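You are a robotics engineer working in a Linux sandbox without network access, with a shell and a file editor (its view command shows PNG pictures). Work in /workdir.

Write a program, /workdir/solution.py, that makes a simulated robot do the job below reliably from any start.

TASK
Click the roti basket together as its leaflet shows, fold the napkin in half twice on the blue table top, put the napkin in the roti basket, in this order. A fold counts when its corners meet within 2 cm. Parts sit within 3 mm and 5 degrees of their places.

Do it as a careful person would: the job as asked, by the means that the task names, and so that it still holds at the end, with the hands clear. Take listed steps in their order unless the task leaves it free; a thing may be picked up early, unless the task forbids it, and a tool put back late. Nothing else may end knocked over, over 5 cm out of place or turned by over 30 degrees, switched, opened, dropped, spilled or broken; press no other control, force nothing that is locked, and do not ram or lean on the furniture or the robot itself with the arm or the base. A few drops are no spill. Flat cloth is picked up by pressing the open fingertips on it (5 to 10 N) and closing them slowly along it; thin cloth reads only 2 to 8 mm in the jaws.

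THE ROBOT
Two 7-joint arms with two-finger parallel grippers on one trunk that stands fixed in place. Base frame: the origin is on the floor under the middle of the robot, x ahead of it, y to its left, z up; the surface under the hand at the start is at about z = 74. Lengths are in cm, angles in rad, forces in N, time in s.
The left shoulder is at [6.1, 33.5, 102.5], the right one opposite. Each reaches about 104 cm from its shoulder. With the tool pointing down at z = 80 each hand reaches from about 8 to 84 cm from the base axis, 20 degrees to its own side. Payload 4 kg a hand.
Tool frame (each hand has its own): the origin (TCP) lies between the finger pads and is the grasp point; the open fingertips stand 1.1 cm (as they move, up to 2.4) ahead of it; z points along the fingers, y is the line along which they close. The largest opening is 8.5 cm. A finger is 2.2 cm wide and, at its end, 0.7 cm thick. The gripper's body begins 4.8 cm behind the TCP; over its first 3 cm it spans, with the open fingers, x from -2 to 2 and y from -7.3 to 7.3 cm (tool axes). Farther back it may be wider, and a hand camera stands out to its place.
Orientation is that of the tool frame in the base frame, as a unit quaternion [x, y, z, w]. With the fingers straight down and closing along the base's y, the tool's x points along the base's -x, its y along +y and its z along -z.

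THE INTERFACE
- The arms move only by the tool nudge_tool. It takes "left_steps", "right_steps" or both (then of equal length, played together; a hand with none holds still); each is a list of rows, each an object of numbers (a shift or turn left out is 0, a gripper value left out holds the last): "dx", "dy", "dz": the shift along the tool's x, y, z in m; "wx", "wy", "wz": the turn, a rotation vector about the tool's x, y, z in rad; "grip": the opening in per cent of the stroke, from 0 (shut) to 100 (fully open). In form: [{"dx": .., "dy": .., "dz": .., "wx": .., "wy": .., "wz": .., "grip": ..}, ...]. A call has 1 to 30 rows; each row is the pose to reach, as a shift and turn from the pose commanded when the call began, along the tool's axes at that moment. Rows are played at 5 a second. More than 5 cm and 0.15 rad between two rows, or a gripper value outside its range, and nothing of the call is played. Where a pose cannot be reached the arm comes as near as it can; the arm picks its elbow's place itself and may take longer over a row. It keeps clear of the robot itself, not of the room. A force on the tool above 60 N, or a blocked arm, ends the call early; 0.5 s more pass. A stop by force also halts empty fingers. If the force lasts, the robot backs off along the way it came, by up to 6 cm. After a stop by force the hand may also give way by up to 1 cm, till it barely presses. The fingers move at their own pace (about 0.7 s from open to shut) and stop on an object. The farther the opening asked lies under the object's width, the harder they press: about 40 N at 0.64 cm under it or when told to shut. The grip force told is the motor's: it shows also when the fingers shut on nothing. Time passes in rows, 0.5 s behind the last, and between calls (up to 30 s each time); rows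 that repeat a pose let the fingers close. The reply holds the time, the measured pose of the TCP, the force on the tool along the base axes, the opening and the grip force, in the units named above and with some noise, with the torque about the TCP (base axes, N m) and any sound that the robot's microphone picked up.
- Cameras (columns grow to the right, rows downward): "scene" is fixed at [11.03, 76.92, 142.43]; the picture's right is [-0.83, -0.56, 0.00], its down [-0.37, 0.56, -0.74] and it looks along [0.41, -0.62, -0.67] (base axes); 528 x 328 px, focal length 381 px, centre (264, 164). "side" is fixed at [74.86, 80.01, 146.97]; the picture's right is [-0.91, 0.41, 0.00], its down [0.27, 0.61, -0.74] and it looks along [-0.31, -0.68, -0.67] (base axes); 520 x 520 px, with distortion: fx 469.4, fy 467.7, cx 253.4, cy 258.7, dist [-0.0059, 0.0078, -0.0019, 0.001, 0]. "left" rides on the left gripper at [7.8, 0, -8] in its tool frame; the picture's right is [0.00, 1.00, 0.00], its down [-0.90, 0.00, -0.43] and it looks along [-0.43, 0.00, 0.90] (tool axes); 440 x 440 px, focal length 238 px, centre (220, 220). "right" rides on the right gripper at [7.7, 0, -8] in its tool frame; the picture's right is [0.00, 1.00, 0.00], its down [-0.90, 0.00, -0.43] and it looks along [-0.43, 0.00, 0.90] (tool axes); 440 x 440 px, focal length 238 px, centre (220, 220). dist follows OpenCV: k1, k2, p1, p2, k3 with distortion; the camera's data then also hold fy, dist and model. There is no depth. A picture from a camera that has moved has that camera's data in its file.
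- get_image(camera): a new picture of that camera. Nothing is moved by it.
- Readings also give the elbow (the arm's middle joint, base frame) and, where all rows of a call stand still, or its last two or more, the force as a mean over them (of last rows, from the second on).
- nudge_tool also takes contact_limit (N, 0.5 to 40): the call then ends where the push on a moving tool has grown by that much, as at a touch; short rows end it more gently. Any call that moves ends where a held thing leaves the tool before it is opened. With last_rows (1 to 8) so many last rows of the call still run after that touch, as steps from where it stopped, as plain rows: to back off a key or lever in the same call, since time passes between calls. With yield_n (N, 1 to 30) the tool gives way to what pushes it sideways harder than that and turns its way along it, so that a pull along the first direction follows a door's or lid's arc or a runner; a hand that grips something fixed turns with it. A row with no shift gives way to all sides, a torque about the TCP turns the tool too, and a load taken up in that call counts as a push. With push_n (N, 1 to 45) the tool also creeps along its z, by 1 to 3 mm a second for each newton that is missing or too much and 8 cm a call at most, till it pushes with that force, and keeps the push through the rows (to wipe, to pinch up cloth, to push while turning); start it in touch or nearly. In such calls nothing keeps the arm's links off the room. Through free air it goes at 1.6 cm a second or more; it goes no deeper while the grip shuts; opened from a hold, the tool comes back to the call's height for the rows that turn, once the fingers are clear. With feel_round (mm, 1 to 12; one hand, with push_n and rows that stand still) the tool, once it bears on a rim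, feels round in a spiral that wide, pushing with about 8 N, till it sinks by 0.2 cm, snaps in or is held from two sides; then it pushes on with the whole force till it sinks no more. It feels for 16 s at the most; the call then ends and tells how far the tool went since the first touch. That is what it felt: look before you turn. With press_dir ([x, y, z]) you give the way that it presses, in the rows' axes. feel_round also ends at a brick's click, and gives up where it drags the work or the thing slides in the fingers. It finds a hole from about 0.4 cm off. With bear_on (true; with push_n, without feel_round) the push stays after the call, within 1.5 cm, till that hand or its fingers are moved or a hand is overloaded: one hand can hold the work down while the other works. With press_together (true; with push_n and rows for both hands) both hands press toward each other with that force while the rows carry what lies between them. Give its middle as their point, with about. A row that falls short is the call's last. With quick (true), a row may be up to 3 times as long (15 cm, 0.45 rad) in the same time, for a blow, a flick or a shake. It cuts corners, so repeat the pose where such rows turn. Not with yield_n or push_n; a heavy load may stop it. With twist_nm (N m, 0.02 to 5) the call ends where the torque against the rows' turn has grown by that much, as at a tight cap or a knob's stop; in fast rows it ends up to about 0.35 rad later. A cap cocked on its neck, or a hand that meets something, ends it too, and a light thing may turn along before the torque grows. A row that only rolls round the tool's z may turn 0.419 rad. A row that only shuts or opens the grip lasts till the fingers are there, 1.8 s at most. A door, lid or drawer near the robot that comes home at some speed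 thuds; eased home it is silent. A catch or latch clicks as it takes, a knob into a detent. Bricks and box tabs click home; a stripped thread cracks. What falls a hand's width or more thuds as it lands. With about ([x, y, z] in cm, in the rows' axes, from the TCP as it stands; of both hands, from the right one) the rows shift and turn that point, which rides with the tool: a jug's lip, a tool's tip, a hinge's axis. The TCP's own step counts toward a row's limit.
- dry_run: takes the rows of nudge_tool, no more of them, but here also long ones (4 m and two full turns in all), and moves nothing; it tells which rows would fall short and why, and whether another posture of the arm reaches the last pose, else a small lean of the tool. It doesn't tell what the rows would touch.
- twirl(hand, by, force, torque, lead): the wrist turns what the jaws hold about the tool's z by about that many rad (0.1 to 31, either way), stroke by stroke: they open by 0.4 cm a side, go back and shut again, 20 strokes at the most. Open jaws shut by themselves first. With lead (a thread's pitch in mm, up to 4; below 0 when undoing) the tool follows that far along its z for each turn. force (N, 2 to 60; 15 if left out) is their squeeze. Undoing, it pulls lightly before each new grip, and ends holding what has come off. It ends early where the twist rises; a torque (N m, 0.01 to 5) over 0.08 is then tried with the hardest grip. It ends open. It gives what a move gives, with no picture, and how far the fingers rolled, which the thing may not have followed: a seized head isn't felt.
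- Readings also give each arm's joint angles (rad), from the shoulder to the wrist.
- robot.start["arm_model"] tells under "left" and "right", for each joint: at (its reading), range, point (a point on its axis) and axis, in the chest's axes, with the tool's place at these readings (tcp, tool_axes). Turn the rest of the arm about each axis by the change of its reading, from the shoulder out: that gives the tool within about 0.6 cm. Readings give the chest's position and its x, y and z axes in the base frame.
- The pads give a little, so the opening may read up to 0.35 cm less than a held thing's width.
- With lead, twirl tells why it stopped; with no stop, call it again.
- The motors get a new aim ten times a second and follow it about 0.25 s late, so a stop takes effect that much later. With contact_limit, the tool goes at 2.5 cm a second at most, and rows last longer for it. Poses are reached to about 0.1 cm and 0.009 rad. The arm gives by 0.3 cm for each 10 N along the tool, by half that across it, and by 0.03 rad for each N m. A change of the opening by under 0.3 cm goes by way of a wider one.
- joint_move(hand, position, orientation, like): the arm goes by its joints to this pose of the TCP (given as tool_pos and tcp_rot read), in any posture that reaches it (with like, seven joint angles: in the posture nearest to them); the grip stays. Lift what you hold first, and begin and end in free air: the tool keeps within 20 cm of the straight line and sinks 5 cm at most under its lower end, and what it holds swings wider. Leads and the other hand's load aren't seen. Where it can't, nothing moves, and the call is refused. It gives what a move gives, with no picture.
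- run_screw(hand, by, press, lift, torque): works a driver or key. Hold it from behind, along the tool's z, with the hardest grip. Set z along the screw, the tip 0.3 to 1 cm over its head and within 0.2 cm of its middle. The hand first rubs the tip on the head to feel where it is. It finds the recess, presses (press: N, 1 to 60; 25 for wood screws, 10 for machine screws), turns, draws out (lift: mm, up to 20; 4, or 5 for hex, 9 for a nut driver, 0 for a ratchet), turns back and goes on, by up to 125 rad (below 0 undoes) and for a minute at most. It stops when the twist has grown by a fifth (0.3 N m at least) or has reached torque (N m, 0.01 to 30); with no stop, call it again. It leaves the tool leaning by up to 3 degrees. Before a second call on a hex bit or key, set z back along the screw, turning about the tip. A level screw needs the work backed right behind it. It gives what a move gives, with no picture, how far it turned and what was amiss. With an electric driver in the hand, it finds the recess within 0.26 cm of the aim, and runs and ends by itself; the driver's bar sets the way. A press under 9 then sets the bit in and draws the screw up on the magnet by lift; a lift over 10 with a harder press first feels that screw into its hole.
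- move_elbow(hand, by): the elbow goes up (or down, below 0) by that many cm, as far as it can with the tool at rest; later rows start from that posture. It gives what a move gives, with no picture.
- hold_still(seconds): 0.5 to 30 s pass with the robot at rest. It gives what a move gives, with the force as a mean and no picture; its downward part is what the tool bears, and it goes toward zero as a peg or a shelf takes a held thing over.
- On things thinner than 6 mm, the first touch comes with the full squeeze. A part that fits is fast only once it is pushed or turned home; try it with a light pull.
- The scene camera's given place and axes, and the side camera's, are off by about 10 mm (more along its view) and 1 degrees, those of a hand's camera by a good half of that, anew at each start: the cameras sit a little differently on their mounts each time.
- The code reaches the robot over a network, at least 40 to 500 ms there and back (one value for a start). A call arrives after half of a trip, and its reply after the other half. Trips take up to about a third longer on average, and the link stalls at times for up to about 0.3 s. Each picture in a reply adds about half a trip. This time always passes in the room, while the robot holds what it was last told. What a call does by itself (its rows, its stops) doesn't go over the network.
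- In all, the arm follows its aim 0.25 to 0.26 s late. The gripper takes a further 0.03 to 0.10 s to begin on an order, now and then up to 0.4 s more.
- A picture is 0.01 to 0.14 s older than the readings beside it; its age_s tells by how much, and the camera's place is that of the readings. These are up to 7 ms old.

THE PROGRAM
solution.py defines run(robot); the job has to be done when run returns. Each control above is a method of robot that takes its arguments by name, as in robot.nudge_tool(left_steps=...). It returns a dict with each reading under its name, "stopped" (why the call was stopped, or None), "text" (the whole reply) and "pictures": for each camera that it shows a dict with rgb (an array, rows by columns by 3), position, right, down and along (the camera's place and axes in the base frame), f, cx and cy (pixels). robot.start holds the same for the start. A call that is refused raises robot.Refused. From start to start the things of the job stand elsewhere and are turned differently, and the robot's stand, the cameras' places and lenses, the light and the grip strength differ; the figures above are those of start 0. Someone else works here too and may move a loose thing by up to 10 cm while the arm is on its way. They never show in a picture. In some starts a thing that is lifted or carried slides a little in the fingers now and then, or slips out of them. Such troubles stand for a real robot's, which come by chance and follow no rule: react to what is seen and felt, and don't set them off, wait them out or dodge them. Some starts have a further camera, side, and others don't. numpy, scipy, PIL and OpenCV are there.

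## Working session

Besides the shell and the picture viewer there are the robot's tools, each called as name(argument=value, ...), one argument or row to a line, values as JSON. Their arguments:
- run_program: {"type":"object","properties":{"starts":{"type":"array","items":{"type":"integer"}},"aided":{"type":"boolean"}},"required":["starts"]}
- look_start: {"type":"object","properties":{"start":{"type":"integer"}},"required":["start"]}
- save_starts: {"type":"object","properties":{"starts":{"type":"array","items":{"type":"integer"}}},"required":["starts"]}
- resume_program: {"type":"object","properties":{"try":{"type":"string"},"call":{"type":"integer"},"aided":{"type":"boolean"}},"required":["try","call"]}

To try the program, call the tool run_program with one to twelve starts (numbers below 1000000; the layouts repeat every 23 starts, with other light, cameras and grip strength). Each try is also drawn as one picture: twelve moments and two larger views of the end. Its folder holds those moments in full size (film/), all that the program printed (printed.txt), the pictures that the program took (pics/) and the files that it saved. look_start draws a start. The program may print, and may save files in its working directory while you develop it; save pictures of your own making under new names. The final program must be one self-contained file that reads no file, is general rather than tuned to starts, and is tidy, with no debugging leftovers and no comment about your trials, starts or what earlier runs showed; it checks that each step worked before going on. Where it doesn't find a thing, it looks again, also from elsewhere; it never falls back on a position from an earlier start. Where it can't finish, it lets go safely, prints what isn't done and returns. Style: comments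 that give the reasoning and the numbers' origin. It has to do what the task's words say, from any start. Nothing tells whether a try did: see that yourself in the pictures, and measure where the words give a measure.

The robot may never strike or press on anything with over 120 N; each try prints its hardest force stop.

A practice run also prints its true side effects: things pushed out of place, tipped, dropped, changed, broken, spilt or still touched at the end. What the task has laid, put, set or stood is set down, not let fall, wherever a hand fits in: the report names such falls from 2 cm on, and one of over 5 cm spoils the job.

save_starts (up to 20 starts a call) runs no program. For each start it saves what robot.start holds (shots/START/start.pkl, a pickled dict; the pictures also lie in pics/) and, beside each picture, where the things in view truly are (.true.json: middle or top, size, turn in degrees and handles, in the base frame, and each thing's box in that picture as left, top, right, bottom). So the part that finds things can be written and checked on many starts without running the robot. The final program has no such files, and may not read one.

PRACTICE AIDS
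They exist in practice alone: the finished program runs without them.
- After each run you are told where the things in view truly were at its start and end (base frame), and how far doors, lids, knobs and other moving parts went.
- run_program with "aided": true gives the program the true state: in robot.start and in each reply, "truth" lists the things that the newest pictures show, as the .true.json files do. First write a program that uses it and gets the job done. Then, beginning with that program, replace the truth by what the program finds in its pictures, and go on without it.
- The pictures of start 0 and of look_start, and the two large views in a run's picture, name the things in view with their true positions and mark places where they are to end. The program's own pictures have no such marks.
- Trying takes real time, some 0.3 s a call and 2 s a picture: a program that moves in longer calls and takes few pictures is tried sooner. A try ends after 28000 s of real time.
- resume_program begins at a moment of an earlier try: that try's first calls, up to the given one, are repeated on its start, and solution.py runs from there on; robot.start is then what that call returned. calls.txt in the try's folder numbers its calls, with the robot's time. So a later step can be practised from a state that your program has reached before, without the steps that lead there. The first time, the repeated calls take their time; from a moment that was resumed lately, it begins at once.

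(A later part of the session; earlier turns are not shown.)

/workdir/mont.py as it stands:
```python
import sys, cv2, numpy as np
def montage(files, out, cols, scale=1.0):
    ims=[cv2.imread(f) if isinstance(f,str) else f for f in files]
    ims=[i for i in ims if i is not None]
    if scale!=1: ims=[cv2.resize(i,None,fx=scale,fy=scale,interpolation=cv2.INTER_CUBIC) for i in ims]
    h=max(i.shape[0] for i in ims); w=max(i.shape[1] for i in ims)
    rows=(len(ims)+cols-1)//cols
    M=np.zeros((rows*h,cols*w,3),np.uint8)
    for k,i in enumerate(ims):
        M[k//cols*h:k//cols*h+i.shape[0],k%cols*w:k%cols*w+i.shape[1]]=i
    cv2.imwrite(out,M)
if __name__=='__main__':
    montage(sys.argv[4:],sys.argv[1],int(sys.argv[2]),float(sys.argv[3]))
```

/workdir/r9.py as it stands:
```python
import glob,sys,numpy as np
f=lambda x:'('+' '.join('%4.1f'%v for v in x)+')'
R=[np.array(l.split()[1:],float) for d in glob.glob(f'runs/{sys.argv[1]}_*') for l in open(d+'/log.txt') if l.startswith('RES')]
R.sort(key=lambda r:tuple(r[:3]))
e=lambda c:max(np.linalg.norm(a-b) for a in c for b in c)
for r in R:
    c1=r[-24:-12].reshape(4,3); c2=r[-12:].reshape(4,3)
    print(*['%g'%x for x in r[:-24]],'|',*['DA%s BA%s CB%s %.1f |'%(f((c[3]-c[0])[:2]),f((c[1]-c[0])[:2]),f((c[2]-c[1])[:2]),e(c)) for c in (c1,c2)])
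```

run_program(
  starts=[5,28,51,74,97,120,143,166,189,212,235,258],
  aided=true,
)

```text
start 5: the program ran to its end; ended at 108 s after 37 calls; force stops 0; side effects: none; picture: runs/026_start5/film.png
truly, at the start (base frame, cm): roti basket middle [50.5, -26.1, 76.2], turned -97.0 degrees; steam grid middle [44.1, 32.6, 74.8], turned -93.0 degrees; steam grid middle [46.0, 51.4, 74.8], turned 115.0 degrees; basket handle middle [63.0, 43.8, 77.2], turned -90.0 degrees; rim trim middle [33.7, -25.5, 74.6], turned -94.0 degrees; basket handle middle [63.0, 36.8, 77.2], turned -90.0 degrees; rim trim middle [73.1, -18.4, 74.6], turned 63.0 degrees; napkin middle [52.6, 7.2, 74.0], its own corners [[36.2, 22.2, 74.1], [37.6, -8.0, 74.1], [68.0, -7.3, 74.2], [66.6, 23.0, 74.1]], 100% lying open; blue table top top [65.0, 3.3, 74.0], turned -90.0 degrees; roti basket top [50.5, -26.1, 75.2], turned -97.0 degrees; roti basket leaflet middle [83.1, 13.9, 87.3], turned -92.0 degrees
truly, at the end (base frame, cm): roti basket middle [50.5, -26.1, 76.2], turned -97.0 degrees; steam grid middle [44.1, 32.6, 74.8], turned -93.0 degrees; steam grid middle [46.0, 51.4, 74.8], turned 115.0 degrees; basket handle middle [63.0, 43.8, 77.2], turned -90.0 degrees; rim trim middle [33.7, -25.5, 74.6], turned -94.0 degrees; basket handle middle [63.0, 36.8, 77.2], turned -90.0 degrees; rim trim middle [73.1, -18.4, 74.6], turned 63.0 degrees; napkin middle [46.6, 11.2, 74.4], its own corners [[53.4, 18.7, 74.1], [54.0, 18.4, 74.4], [52.7, 20.1, 74.1], [52.7, 18.4, 74.2]], 27% lying open; blue table top top [65.0, 3.3, 74.0], turned -90.0 degrees; roti basket top [50.5, -26.1, 75.2], turned -97.0 degrees; roti basket leaflet middle [83.1, 13.9, 87.3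], turned -92.0 degrees

start 28: the program ran to its end; ended at 101 s after 38 calls; force stops 0; side effects: none; picture: runs/026_start28/film.png
truly, at the start (base frame, cm): roti basket middle [50.5, -26.1, 76.2], turned -97.0 degrees; steam grid middle [44.1, 32.6, 74.8], turned -93.0 degrees; steam grid middle [46.0, 51.4, 74.8], turned 115.0 degrees; basket handle middle [63.0, 43.8, 77.2], turned -90.0 degrees; rim trim middle [33.7, -25.5, 74.6], turned -94.0 degrees; basket handle middle [63.0, 36.8, 77.2], turned -90.0 degrees; rim trim middle [73.1, -18.4, 74.6], turned 63.0 degrees; napkin middle [52.6, 7.2, 74.0], its own corners [[36.2, 22.2, 74.1], [37.6, -8.0, 74.1], [68.0, -7.3, 74.2], [66.6, 23.0, 74.1]], 100% lying open; blue table top top [65.0, 3.3, 74.0], turned -90.0 degrees; roti basket top [50.5, -26.1, 75.2], turned -97.0 degrees
truly, at the end (base frame, cm): roti basket middle [50.5, -26.1, 76.2], turned -97.0 degrees; steam grid middle [44.1, 32.6, 74.8], turned -93.0 degrees; steam grid middle [46.0, 51.4, 74.8], turned 115.0 degrees; basket handle middle [63.0, 43.8, 77.2], turned -90.0 degrees; rim trim middle [33.7, -25.5, 74.6], turned -94.0 degrees; basket handle middle [63.0, 36.8, 77.2], turned -90.0 degrees; rim trim middle [73.1, -18.4, 74.6], turned 63.0 degrees; napkin middle [45.8, 10.8, 74.4], its own corners [[52.8, 18.3, 74.1], [51.6, 18.5, 74.4], [51.9, 19.8, 74.1], [52.6, 17.4, 74.2]], 28% lying open; blue table top top [65.0, 3.3, 74.0], turned -90.0 degrees; roti basket top [50.5, -26.1, 75.2], turned -97.0 degrees; roti basket leaflet middle [83.1, 13.9, 87.3], turned -92.0 degrees

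start 51: the program ran to its end; ended at 110 s after 37 calls; force stops 0; side effects: none; picture: runs/026_start51/film.png
truly, at the start (base frame, cm): roti basket middle [50.4, -26.1, 76.2], turned -97.0 degrees; steam grid middle [44.1, 32.6, 74.8], turned -93.0 degrees; steam grid middle [46.0, 51.3, 74.8], turned 115.0 degrees; basket handle middle [63.0, 43.7, 77.2], turned -90.0 degrees; rim trim middle [33.7, -25.5, 74.6], turned -94.0 degrees; basket handle middle [63.0, 36.8, 77.2], turned -90.0 degrees; rim trim middle [73.1, -18.4, 74.6], turned 63.0 degrees; napkin middle [52.6, 7.2, 74.0], its own corners [[36.3, 22.2, 74.1], [37.6, -8.1, 74.1], [68.0, -7.3, 74.2], [66.6, 22.9, 74.1]], 100% lying open; blue table top top [65.0, 3.3, 74.0], turned -90.0 degrees; roti basket top [50.4, -26.1, 75.2], turned -97.0 degrees; roti basket leaflet middle [83.1, 13.9, 87.3], turned -92.0 degrees
truly, at the end (base frame, cm): roti basket middle [50.4, -26.1, 76.2], turned -97.0 degrees; steam grid middle [44.1, 32.6, 74.8], turned -93.0 degrees; steam grid middle [46.0, 51.3, 74.8], turned 115.0 degrees; basket handle middle [63.0, 43.7, 77.2], turned -90.0 degrees; rim trim middle [33.7, -25.5, 74.6], turned -94.0 degrees; basket handle middle [63.0, 36.8, 77.2], turned -90.0 degrees; rim trim middle [73.1, -18.4, 74.6], turned 63.0 degrees; napkin middle [45.5, 11.3, 74.5], its own corners [[53.0, 17.5, 74.1], [52.6, 19.6, 74.2], [50.3, 21.6, 74.1], [52.0, 17.3, 74.2]], 30% lying open; blue table top top [65.0, 3.3, 74.0], turned -90.0 degrees; roti basket leaflet middle [83.1, 13.9, 87.3], turned -92.0 degrees

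start 74: the program ran to its end; ended at 127 s after 38 calls; force stops 0; side effects: none; picture: runs/026_start74/film.png
truly, at the start (base frame, cm): roti basket middle [50.5, -26.1, 76.2], turned -97.0 degrees; steam grid middle [44.1, 32.6, 74.8], turned -93.0 degrees; steam grid middle [46.0, 51.4, 74.8], turned 115.0 degrees; basket handle middle [63.0, 43.8, 77.2], turned -90.0 degrees; rim trim middle [33.7, -25.5, 74.6], turned -94.0 degrees; basket handle middle [63.0, 36.8, 77.2], turned -90.0 degrees; rim trim middle [73.1, -18.4, 74.6], turned 63.0 degrees; napkin middle [52.6, 7.2, 74.0], its own corners [[36.2, 22.2, 74.1], [37.6, -8.0, 74.1], [68.0, -7.3, 74.2], [66.6, 23.0, 74.1]], 100% lying open; blue table top top [65.0, 3.3, 74.0], turned -90.0 degrees; roti basket top [50.5, -26.1, 75.2], turned -97.0 degrees; roti basket leaflet middle [83.1, 13.9, 87.3], turned -92.0 degrees
truly, at the end (base frame, cm): roti basket middle [50.5, -26.1, 76.2], turned -97.0 degrees; steam grid middle [44.1, 32.6, 74.8], turned -93.0 degrees; steam grid middle [46.0, 51.4, 74.8], turned 115.0 degrees; basket handle middle [63.0, 43.8, 77.2], turned -90.0 degrees; rim trim middle [33.7, -25.5, 74.6], turned -94.0 degrees; basket handle middle [63.0, 36.8, 77.2], turned -90.0 degrees; rim trim middle [73.1, -18.4, 74.6], turned 63.0 degrees; napkin middle [45.8, 10.9, 74.6], its own corners [[51.1, 18.7, 74.1], [55.0, 17.1, 74.1], [50.2, 21.0, 74.1], [51.7, 17.6, 74.2]], 30% lying open; blue table top top [65.0, 3.3, 74.0], turned -90.0 degrees; roti basket top [50.5, -26.1, 75.2], turned -97.0 degrees; roti basket leaflet middle [83.1, 13.9, 87.3], turned -92.0 degrees

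start 97: the program ran to its end; ended at 109 s after 37 calls; force stops 0; side effects: none; picture: runs/026_start97/film.png
truly, at the start (base frame, cm): roti basket middle [50.5, -26.1, 76.2], turned -97.0 degrees; steam grid middle [44.1, 32.6, 74.8], turned -93.0 degrees; steam grid middle [46.0, 51.4, 74.8], turned 115.0 degrees; basket handle middle [63.0, 43.8, 77.2], turned -90.0 degrees; rim trim middle [33.7, -25.5, 74.6], turned -94.0 degrees; basket handle middle [63.0, 36.8, 77.2], turned -90.0 degrees; rim trim middle [73.1, -18.4, 74.6], turned 63.0 degrees; napkin middle [52.6, 7.2, 74.0], its own corners [[36.2, 22.2, 74.1], [37.6, -8.0, 74.1], [68.0, -7.3, 74.2], [66.6, 23.0, 74.1]], 100% lying open; blue table top top [65.0, 3.3, 74.0], turned -90.0 degrees; roti basket top [50.5, -26.1, 75.2], turned -97.0 degrees; roti basket leaflet middle [83.1, 13.9, 87.3], turned -92.0 degrees
truly, at the end (base frame, cm): roti basket middle [50.5, -26.1, 76.2], turned -97.0 degrees; steam grid middle [44.1, 32.6, 74.8], turned -93.0 degrees; steam grid middle [46.0, 51.4, 74.8], turned 115.0 degrees; basket handle middle [63.0, 43.8, 77.2], turned -90.0 degrees; rim trim middle [33.7, -25.5, 74.6], turned -94.0 degrees; basket handle middle [63.0, 36.8, 77.2], turned -90.0 degrees; rim trim middle [73.1, -18.4, 74.6], turned 63.0 degrees; napkin middle [44.5, 10.6, 74.6], its own corners [[46.2, 17.7, 74.1], [50.9, 19.7, 74.2], [47.9, 23.0, 74.1], [48.6, 17.1, 74.1]], 32% lying open; blue table top top [65.0, 3.3, 74.0], turned -90.0 degrees; roti basket top [50.5, -26.1, 75.2], turned -97.0 degrees; roti basket leaflet middle [83.1, 13.9, 87.3], turned -92.0 degrees

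start 120: the program ran to its end; ended at 119 s after 38 calls; force stops 0; side effects: none; picture: runs/026_start120/film.png
truly, at the start (base frame, cm): roti basket middle [50.5, -26.1, 76.2], turned -97.0 degrees; steam grid middle [44.1, 32.6, 74.8], turned -93.0 degrees; steam grid middle [46.0, 51.4, 74.8], turned 115.0 degrees; basket handle middle [63.0, 43.8, 77.2], turned -90.0 degrees; rim trim middle [33.7, -25.5, 74.6], turned -94.0 degrees; basket handle middle [63.0, 36.8, 77.2], turned -90.0 degrees; rim trim middle [73.1, -18.4, 74.6], turned 63.0 degrees; napkin middle [52.6, 7.2, 74.0], its own corners [[36.2, 22.2, 74.1], [37.6, -8.0, 74.1], [68.0, -7.3, 74.2], [66.6, 23.0, 74.1]], 100% lying open; blue table top top [65.0, 3.3, 74.0], turned -90.0 degrees; roti basket top [50.5, -26.1, 75.2], turned -97.0 degrees; roti basket leaflet middle [83.1, 13.9, 87.3], turned -92.0 degrees
truly, at the end (base frame, cm): roti basket middle [50.5, -26.1, 76.2], turned -97.0 degrees; steam grid middle [44.1, 32.6, 74.8], turned -93.0 degrees; steam grid middle [46.0, 51.4, 74.8], turned 115.0 degrees; basket handle middle [63.0, 43.8, 77.2], turned -90.0 degrees; basket handle middle [63.0, 36.8, 77.2], turned -90.0 degrees; rim trim middle [73.1, -18.4, 74.6], turned 63.0 degrees; napkin middle [43.9, 11.0, 74.5], its own corners [[45.4, 20.3, 74.1], [52.8, 16.2, 74.1], [51.4, 19.9, 74.1], [48.6, 19.7, 74.1]], 31% lying open; roti basket leaflet middle [83.1, 13.9, 87.3], turned -92.0 degrees

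start 143: the program ran to its end; ended at 114 s after 37 calls; force stops 0; side effects: none; picture: runs/026_start143/film.png
truly, at the start (base frame, cm): roti basket middle [50.5, -26.1, 76.2], turned -97.0 degrees; steam grid middle [44.1, 32.6, 74.8], turned -93.0 degrees; steam grid middle [46.0, 51.4, 74.8], turned 115.0 degrees; basket handle middle [63.0, 43.8, 77.2], turned -90.0 degrees; rim trim middle [33.7, -25.5, 74.6], turned -94.0 degrees; basket handle middle [63.0, 36.8, 77.2], turned -90.0 degrees; rim trim middle [73.1, -18.4, 74.6], turned 63.0 degrees; napkin middle [52.6, 7.2, 74.0], its own corners [[36.2, 22.2, 74.1], [37.6, -8.0, 74.1], [68.0, -7.3, 74.2], [66.6, 23.0, 74.1]], 100% lying open; blue table top top [65.0, 3.3, 74.0], turned -90.0 degrees; roti basket top [50.5, -26.1, 75.2], turned -97.0 degrees; roti basket leaflet middle [83.1, 13.9, 87.3], turned -92.0 degrees
truly, at the end (base frame, cm): roti basket middle [50.5, -26.1, 76.2], turned -97.0 degrees; steam grid middle [44.1, 32.6, 74.8], turned -93.0 degrees; steam grid middle [46.0, 51.4, 74.8], turned 115.0 degrees; basket handle middle [63.0, 43.8, 77.2], turned -90.0 degrees; rim trim middle [33.7, -25.5, 74.6], turned -94.0 degrees; basket handle middle [63.0, 36.8, 77.2], turned -90.0 degrees; rim trim middle [73.1, -18.4, 74.6], turned 63.0 degrees; napkin middle [44.8, 10.7, 74.5], its own corners [[50.5, 19.3, 74.1], [51.5, 16.6, 74.4], [47.9, 21.9, 74.1], [53.9, 16.1, 74.1]], 31% lying open; blue table top top [65.0, 3.3, 74.0], turned -90.0 degrees; roti basket top [50.5, -26.1, 75.2], turned -97.0 degrees; roti basket leaflet middle [83.1, 13.9, 87.3], turned -92.0 degrees

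start 166: the program ran to its end; ended at 113 s after 38 calls; force stops 0; side effects: none; picture: runs/026_start166/film.png
truly, at the start (base frame, cm): roti basket middle [50.4, -26.1, 76.2], turned -97.0 degrees; steam grid middle [44.1, 32.6, 74.8], turned -93.0 degrees; steam grid middle [46.0, 51.3, 74.8], turned 115.0 degrees; basket handle middle [63.0, 43.7, 77.2], turned -90.0 degrees; rim trim middle [33.7, -25.5, 74.6], turned -94.0 degrees; basket handle middle [63.0, 36.8, 77.2], turned -90.0 degrees; rim trim middle [73.1, -18.4, 74.6], turned 63.0 degrees; napkin middle [52.6, 7.2, 74.0], its own corners [[36.3, 22.2, 74.1], [37.6, -8.1, 74.1], [68.0, -7.3, 74.2], [66.6, 22.9, 74.1]], 100% lying open; blue table top top [65.0, 3.3, 74.0], turned -90.0 degrees; roti basket top [50.4, -26.1, 75.2], turned -97.0 degrees; roti basket leaflet middle [83.1, 13.9, 87.3], turned -92.0 degrees
truly, at the end (base frame, cm): roti basket middle [50.4, -26.1, 76.2], turned -97.0 degrees; steam grid middle [44.1, 32.6, 74.8], turned -93.0 degrees; steam grid middle [46.0, 51.3, 74.8], turned 115.0 degrees; basket handle middle [63.0, 43.7, 77.2], turned -90.0 degrees; rim trim middle [33.7, -25.5, 74.6], turned -94.0 degrees; basket handle middle [63.0, 36.8, 77.2], turned -90.0 degrees; rim trim middle [73.1, -18.4, 74.6], turned 63.0 degrees; napkin middle [43.5, 10.5, 74.8], its own corners [[49.7, 18.1, 74.1], [47.2, 17.7, 74.4], [48.2, 19.9, 74.1], [51.4, 16.8, 74.1]], 27% lying open; blue table top top [65.0, 3.3, 74.0], turned -90.0 degrees; roti basket top [50.4, -26.1, 75.2], turned -97.0 degrees; roti basket leaflet middle [83.1, 13.9, 87.3], turned -92.0 degrees

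start 189: the program ran to its end; ended at 122 s after 37 calls; force stops 0; side effects: none; picture: runs/026_start189/film.png
truly, at the start (base frame, cm): roti basket middle [50.4, -26.1, 76.2], turned -97.0 degrees; steam grid middle [44.1, 32.6, 74.8], turned -93.0 degrees; steam grid middle [46.0, 51.3, 74.8], turned 115.0 degrees; basket handle middle [63.0, 43.7, 77.2], turned -90.0 degrees; rim trim middle [33.7, -25.5, 74.6], turned -94.0 degrees; basket handle middle [63.0, 36.8, 77.2], turned -90.0 degrees; rim trim middle [73.1, -18.4, 74.6], turned 63.0 degrees; napkin middle [52.6, 7.2, 74.0], its own corners [[36.3, 22.2, 74.1], [37.6, -8.1, 74.1], [68.0, -7.3, 74.2], [66.6, 22.9, 74.1]], 100% lying open; blue table top top [65.0, 3.3, 74.0], turned -90.0 degrees; roti basket top [50.4, -26.1, 75.2], turned -97.0 degrees
truly, at the end (base frame, cm): roti basket middle [50.4, -26.1, 76.2], turned -97.0 degrees; steam grid middle [44.1, 32.6, 74.8], turned -93.0 degrees; steam grid middle [46.0, 51.3, 74.8], turned 115.0 degrees; basket handle middle [63.0, 43.7, 77.2], turned -90.0 degrees; rim trim middle [33.7, -25.5, 74.6], turned -94.0 degrees; basket handle middle [63.0, 36.8, 77.2], turned -90.0 degrees; rim trim middle [73.1, -18.4, 74.6], turned 63.0 degrees; napkin middle [46.4, 10.8, 74.5], its own corners [[51.8, 18.7, 74.1], [55.4, 17.1, 74.1], [52.5, 20.1, 74.1], [51.6, 17.8, 74.2]], 29% lying open; blue table top top [65.0, 3.3, 74.0], turned -90.0 degrees; roti basket top [50.4, -26.1, 75.2], turned -97.0 degrees; roti basket leaflet middle [83.1, 13.9, 87.3], turned -92.0 degrees

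start 212: the program ran to its end; ended at 114 s after 38 calls; force stops 0; side effects: none; picture: runs/026_start212/film.png
truly, at the start (base frame, cm): roti basket middle [50.5, -26.1, 76.2], turned -97.0 degrees; steam grid middle [44.1, 32.6, 74.8], turned -93.0 degrees; steam grid middle [46.0, 51.4, 74.8], turned 115.0 degrees; basket handle middle [63.0, 43.8, 77.2], turned -90.0 degrees; rim trim middle [33.7, -25.5, 74.6], turned -94.0 degrees; basket handle middle [63.0, 36.8, 77.2], turned -90.0 degrees; rim trim middle [73.1, -18.4, 74.6], turned 63.0 degrees; napkin middle [52.6, 7.2, 74.0], its own corners [[36.2, 22.2, 74.1], [37.6, -8.0, 74.1], [68.0, -7.3, 74.2], [66.6, 23.0, 74.1]], 100% lying open; blue table top top [65.0, 3.3, 74.0], turned -90.0 degrees; roti basket top [50.5, -26.1, 75.2], turned -97.0 degrees; roti basket leaflet middle [83.1, 13.9, 87.3], turned -92.0 degrees
truly, at the end (base frame, cm): roti basket middle [50.5, -26.1, 76.2], turned -97.0 degrees; steam grid middle [44.1, 32.6, 74.8], turned -93.0 degrees; steam grid middle [46.0, 51.4, 74.8], turned 115.0 degrees; basket handle middle [63.0, 43.8, 77.2], turned -90.0 degrees; rim trim middle [33.7, -25.5, 74.6], turned -94.0 degrees; basket handle middle [63.0, 36.8, 77.2], turned -90.0 degrees; rim trim middle [73.1, -18.4, 74.6], turned 63.0 degrees; napkin middle [45.8, 11.4, 74.5], its own corners [[50.3, 18.6, 74.1], [51.1, 20.3, 74.2], [48.9, 23.5, 74.1], [53.9, 16.2, 74.1]], 32% lying open; blue table top top [65.0, 3.3, 74.0], turned -90.0 degrees; roti basket top [50.5, -26.1, 75.2], turned -97.0 degrees; roti basket leaflet middle [83.1, 13.9, 87.3], turned -92.0 degrees

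start 235: the program ran to its end; ended at 105 s after 37 calls; force stops 0; side effects: none; picture: runs/026_start235/film.png
truly, at the start (base frame, cm): roti basket middle [50.5, -26.1, 76.2], turned -97.0 degrees; steam grid middle [44.1, 32.6, 74.8], turned -93.0 degrees; steam grid middle [46.0, 51.4, 74.8], turned 115.0 degrees; basket handle middle [63.0, 43.8, 77.2], turned -90.0 degrees; rim trim middle [33.7, -25.5, 74.6], turned -94.0 degrees; basket handle middle [63.0, 36.8, 77.2], turned -90.0 degrees; rim trim middle [73.1, -18.4, 74.6], turned 63.0 degrees; napkin middle [52.6, 7.2, 74.0], its own corners [[36.2, 22.2, 74.1], [37.6, -8.0, 74.1], [68.0, -7.3, 74.2], [66.6, 23.0, 74.1]], 100% lying open; blue table top top [65.0, 3.3, 74.0], turned -90.0 degrees; roti basket top [50.5, -26.1, 75.2], turned -97.0 degrees
truly, at the end (base frame, cm): roti basket middle [50.5, -26.1, 76.2], turned -97.0 degrees; steam grid middle [44.1, 32.6, 74.8], turned -93.0 degrees; steam grid middle [46.0, 51.4, 74.8], turned 115.0 degrees; basket handle middle [63.0, 43.8, 77.2], turned -90.0 degrees; rim trim middle [33.7, -25.5, 74.6], turned -94.0 degrees; basket handle middle [63.0, 36.8, 77.2], turned -90.0 degrees; rim trim middle [73.1, -18.4, 74.6], turned 63.0 degrees; napkin middle [45.0, 10.7, 74.7], its own corners [[49.4, 17.6, 74.1], [51.3, 17.7, 74.2], [47.7, 22.0, 74.1], [52.5, 16.2, 74.1]], 30% lying open; blue table top top [65.0, 3.3, 74.0], turned -90.0 degrees; roti basket top [50.5, -26.1, 75.2], turned -97.0 degrees; roti basket leaflet middle [83.1, 13.9, 87.3], turned -92.0 degrees

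start 258: the program ran to its end; ended at 106 s after 38 calls; force stops 0; side effects: none; picture: runs/026_start258/film.png
truly, at the start (base frame, cm): roti basket middle [50.5, -26.1, 76.2], turned -97.0 degrees; steam grid middle [44.1, 32.6, 74.8], turned -93.0 degrees; steam grid middle [46.0, 51.4, 74.8], turned 115.0 degrees; basket handle middle [63.0, 43.8, 77.2], turned -90.0 degrees; rim trim middle [33.7, -25.5, 74.6], turned -94.0 degrees; basket handle middle [63.0, 36.8, 77.2], turned -90.0 degrees; rim trim middle [73.1, -18.4, 74.6], turned 63.0 degrees; napkin middle [52.6, 7.2, 74.0], its own corners [[36.2, 22.2, 74.1], [37.6, -8.0, 74.1], [68.0, -7.3, 74.2], [66.6, 23.0, 74.1]], 100% lying open; blue table top top [65.0, 3.3, 74.0], turned -90.0 degrees; roti basket top [50.5, -26.1, 75.2], turned -97.0 degrees; roti basket leaflet middle [83.1, 13.9, 87.3], turned -92.0 degrees
truly, at the end (base frame, cm): roti basket middle [50.5, -26.1, 76.2], turned -97.0 degrees; steam grid middle [44.1, 32.6, 74.8], turned -93.0 degrees; steam grid middle [46.0, 51.4, 74.8], turned 115.0 degrees; basket handle middle [63.0, 43.8, 77.2], turned -90.0 degrees; rim trim middle [33.7, -25.5, 74.6], turned -94.0 degrees; basket handle middle [63.0, 36.8, 77.2], turned -90.0 degrees; rim trim middle [73.1, -18.4, 74.6], turned 63.0 degrees; napkin middle [46.3, 10.9, 74.5], its own corners [[52.0, 18.8, 74.1], [55.7, 16.8, 74.1], [51.4, 20.5, 74.1], [51.9, 17.8, 74.2]], 31% lying open; blue table top top [65.0, 3.3, 74.0], turned -90.0 degrees; roti basket top [50.5, -26.1, 75.2], turned -97.0 degrees; roti basket leaflet middle [83.1, 13.9, 87.3], turned -92.0 degrees
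```

```bash
cd /workdir && python r9.py 026 | sed 's/  */ /g'; grep -l Trace runs/026*/log.txt; python - <<'E'
import cv2
from mont import montage
montage([cv2.imread(f'runs/026_start{5+23*k}/a0.png')[100:320,70:370] for k in (1,2,4,6,8,10)],'v/a.png',3,1.7)
E
```

```text
0 3.6 2.2 0.15 | DA(-0.2 -0.4) BA( 1.4 -30.2) CB( 0.4 -0.4) 30.7 | DA(-0.4 -0.3) BA(-0.2 -0.4) CB(-1.2 1.6) 2.0 |
0 4.4 1.5 0.21 | DA( 0.0 -0.5) BA( 1.3 -30.3) CB( 0.3 -0.4) 30.7 | DA(-0.4 -0.4) BA( 0.0 -0.6) CB(-1.0 1.5) 1.8 |
0 4.4 2.2 0.23 | DA( 0.2 -0.9) BA( 1.2 -30.3) CB( 0.1 -0.9) 31.2 | DA( 0.0 -0.9) BA(-0.4 -0.8) CB(-1.3 2.7) 3.3 |
0 4.4 3.2 0.19 | DA( 0.1 -0.8) BA( 2.8 -30.1) CB( 0.6 -0.8) 31.1 | DA(-0.3 -0.7) BA( 1.4 -2.0) CB(-0.9 1.8) 2.5 |
0 4.4 4.3 0.2 | DA(-0.6 -0.2) BA( 1.2 -30.3) CB( 0.5 0.0) 30.3 | DA(-1.0 -0.1) BA( 0.2 -0.9) CB(-0.9 1.1) 1.5 |
0 4.4 5.4 0.22 | DA( 2.8 -2.2) BA( 2.1 -30.3) CB(-0.4 -2.1) 32.4 | DA( 2.9 -2.1) BA( 1.5 -2.3) CB(-2.5 3.5) 5.1 |
0 5.4 2.2 0.24 | DA( 3.5 -3.1) BA( 3.2 -30.1) CB(-1.7 -3.2) 33.3 | DA( 3.4 -2.8) BA( 2.2 -1.7) CB(-3.2 4.3) 7.0 |
0 6.5 1.5 0.22 | DA( 0.1 -0.6) BA( 1.5 -30.2) CB( 0.4 -0.6) 30.9 | DA(-0.1 -0.4) BA( 0.2 -0.6) CB(-0.6 1.2) 1.4 |
0 6.5 2.2 0.22 | DA( 1.8 -1.3) BA( 3.4 -30.1) CB( 0.4 -1.4) 31.7 | DA( 1.8 -1.3) BA( 2.5 -2.2) CB(-1.4 3.1) 3.4 |
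0 6.5 3.2 0.24 | DA( 5.2 -1.9) BA( 7.0 -29.5) CB( 0.5 -2.2) 32.6 | DA( 4.1 -1.2) BA( 5.8 -3.8) CB(-0.7 3.2) 6.9 |
0 8.4 2.2 0.24 | DA( 3.6 -3.2) BA( 2.2 -30.0) CB(-0.4 -3.4) 33.4 | DA( 3.6 -3.1) BA( 3.1 -4.5) CB(-5.0 6.8) 8.4 |
0 8.4 3.2 0.28 | DA( 1.5 -1.0) BA(-0.6 -30.0) CB( 2.4 -1.3) 31.4 | DA( 1.5 -1.0) BA( 0.5 -1.5) CB(-0.5 2.7) 2.9 |
1 3.6 2.2 0.15 | DA(-0.4 -0.3) BA(-0.2 -0.4) CB(-1.2 1.6) 2.0 | DA(-0.2 -0.4) BA( 0.6 -0.8) CB(-2.3 2.1) 3.1 |
1 4.4 1.5 0.21 | DA(-0.4 -0.4) BA( 0.0 -0.6) CB(-1.0 1.5) 1.8 | DA(-0.4 -0.5) BA( 0.2 -0.6) CB(-1.1 1.5) 1.9 |
1 4.4 2.2 0.23 | DA( 0.0 -0.9) BA(-0.4 -0.8) CB(-1.3 2.7) 3.3 | DA( 0.0 -0.9) BA(-0.8 -0.4) CB(-0.9 2.4) 3.4 |
1 4.4 3.2 0.19 | DA(-0.3 -0.7) BA( 1.4 -2.0) CB(-0.9 1.8) 2.5 | DA(-0.2 -0.8) BA( 1.5 -2.1) CB(-0.9 1.7) 2.6 |
1 4.4 4.3 0.2 | DA(-1.0 -0.1) BA( 0.2 -0.9) CB(-0.9 1.1) 1.5 | DA(-1.0 -0.2) BA( 0.2 -0.9) CB(-0.8 1.1) 1.4 |
1 4.4 5.4 0.22 | DA( 2.9 -2.1) BA( 1.5 -2.3) CB(-2.5 3.5) 5.1 | DA( 2.9 -2.1) BA( 1.5 -2.3) CB(-2.4 3.6) 5.1 |
1 5.4 2.2 0.24 | DA( 3.4 -2.8) BA( 2.2 -1.7) CB(-3.2 4.3) 7.0 | DA( 3.4 -2.8) BA( 2.2 -1.6) CB(-3.3 4.2) 7.0 |
1 6.5 1.5 0.22 | DA(-0.1 -0.4) BA( 0.2 -0.6) CB(-0.6 1.2) 1.4 | DA( 0.0 -0.4) BA( 0.4 -0.6) CB(-0.6 1.2) 1.4 |
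1 6.5 2.2 0.22 | DA( 1.8 -1.3) BA( 2.5 -2.2) CB(-1.4 3.1) 3.4 | DA( 1.9 -1.3) BA( 2.6 -2.1) CB(-1.4 3.1) 3.4 |
1 6.5 3.2 0.24 | DA( 4.1 -1.2) BA( 5.8 -3.8) CB(-0.7 3.2) 6.9 | DA( 4.2 -1.2) BA( 6.1 -3.8) CB(-0.8 3.1) 7.2 |
1 8.4 2.2 0.24 | DA( 3.6 -3.1) BA( 3.1 -4.5) CB(-5.0 6.8) 8.4 | DA( 3.6 -3.1) BA( 3.2 -4.6) CB(-5.2 6.8) 8.6 |
1 8.4 3.2 0.28 | DA( 1.5 -1.0) BA( 0.5 -1.5) CB(-0.5 2.7) 2.9 | DA( 1.5 -1.0) BA( 0.5 -1.5) CB(-0.5 2.7) 2.9 |
2 0 2.5 0.21 | DA( 3.5 -3.4) BA( 1.3 -30.0) CB(-0.5 -3.1) 33.1 | DA( 3.4 -3.2) BA( 1.0 -2.6) CB(-3.6 5.2) 8.3 |
2 0 2.5 0.2 | DA(-0.4 -0.4) BA( 0.5 -29.3) CB( 0.3 -0.8) 30.1 | DA(-0.7 -0.3) BA( 0.6 -0.2) CB(-1.3 1.6) 2.1 |
2 0 3.5 0.26 | DA(-0.3 -0.8) BA( 1.8 -29.6) CB( 0.3 -0.8) 30.5 | DA(-0.2 -0.9) BA( 3.6 -1.7) CB(-3.0 3.1) 4.3 |
2 0 3.5 0.24 | DA(-0.9 -0.1) BA(-0.6 -29.8) CB( 0.8 -0.2) 30.0 | DA(-0.9 -0.2) BA(-0.4 2.1) CB(-2.3 2.1) 5.0 |
2 0 4.5 0.26 | DA( 2.0 -1.6) BA( 2.8 -29.4) CB( 0.5 -1.7) 31.3 | DA( 2.4 -0.6) BA( 4.5 2.0) CB(-2.8 3.3) 5.9 |
2 0 4.5 0.28 | DA( 2.8 -2.4) BA( 0.4 -30.0) CB(-0.5 -2.5) 32.5 | DA( 3.1 -1.5) BA( 1.9 -0.3) CB(-3.5 4.4) 7.3 |
2 12 2.5 0.21 | DA(-0.1 -0.9) BA(-0.1 -30.0) CB( 0.7 -0.6) 30.6 | DA(-0.2 -0.8) BA(-1.3 0.1) CB( 0.3 1.4) 2.4 |
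2 12 2.5 0.22 | DA( 1.7 -1.3) BA(-2.3 -30.2) CB( 3.1 -1.2) 31.4 | DA( 1.7 -1.3) BA(-2.6 -0.4) CB( 1.1 2.2) 4.5 |
2 12 3.5 0.2 | DA( 0.0 -0.6) BA( 1.0 -29.3) CB( 0.4 -0.7) 30.0 | DA( 0.6 -1.1) BA( 3.8 -1.5) CB(-4.8 3.9) 6.2 |
2 12 3.5 0.18 | DA( 3.4 -3.1) BA( 1.8 -30.0) CB(-1.5 -3.1) 33.1 | DA( 3.7 -2.4) BA( 0.7 1.8) CB(-2.1 3.1) 8.9 |
2 12 4.5 0.16 | DA( 3.8 -1.4) BA( 6.3 -29.2) CB( 0.5 -2.0) 31.9 | DA( 3.2 -0.6) BA( 7.4 -4.0) CB(-1.4 3.6) 8.4 |
2 12 4.5 0.2 | DA(-0.2 -0.4) BA( 2.0 -29.5) CB( 0.3 -0.6) 30.2 | DA(-0.1 -1.0) BA( 3.7 -2.0) CB(-4.4 3.7) 5.7 |
```

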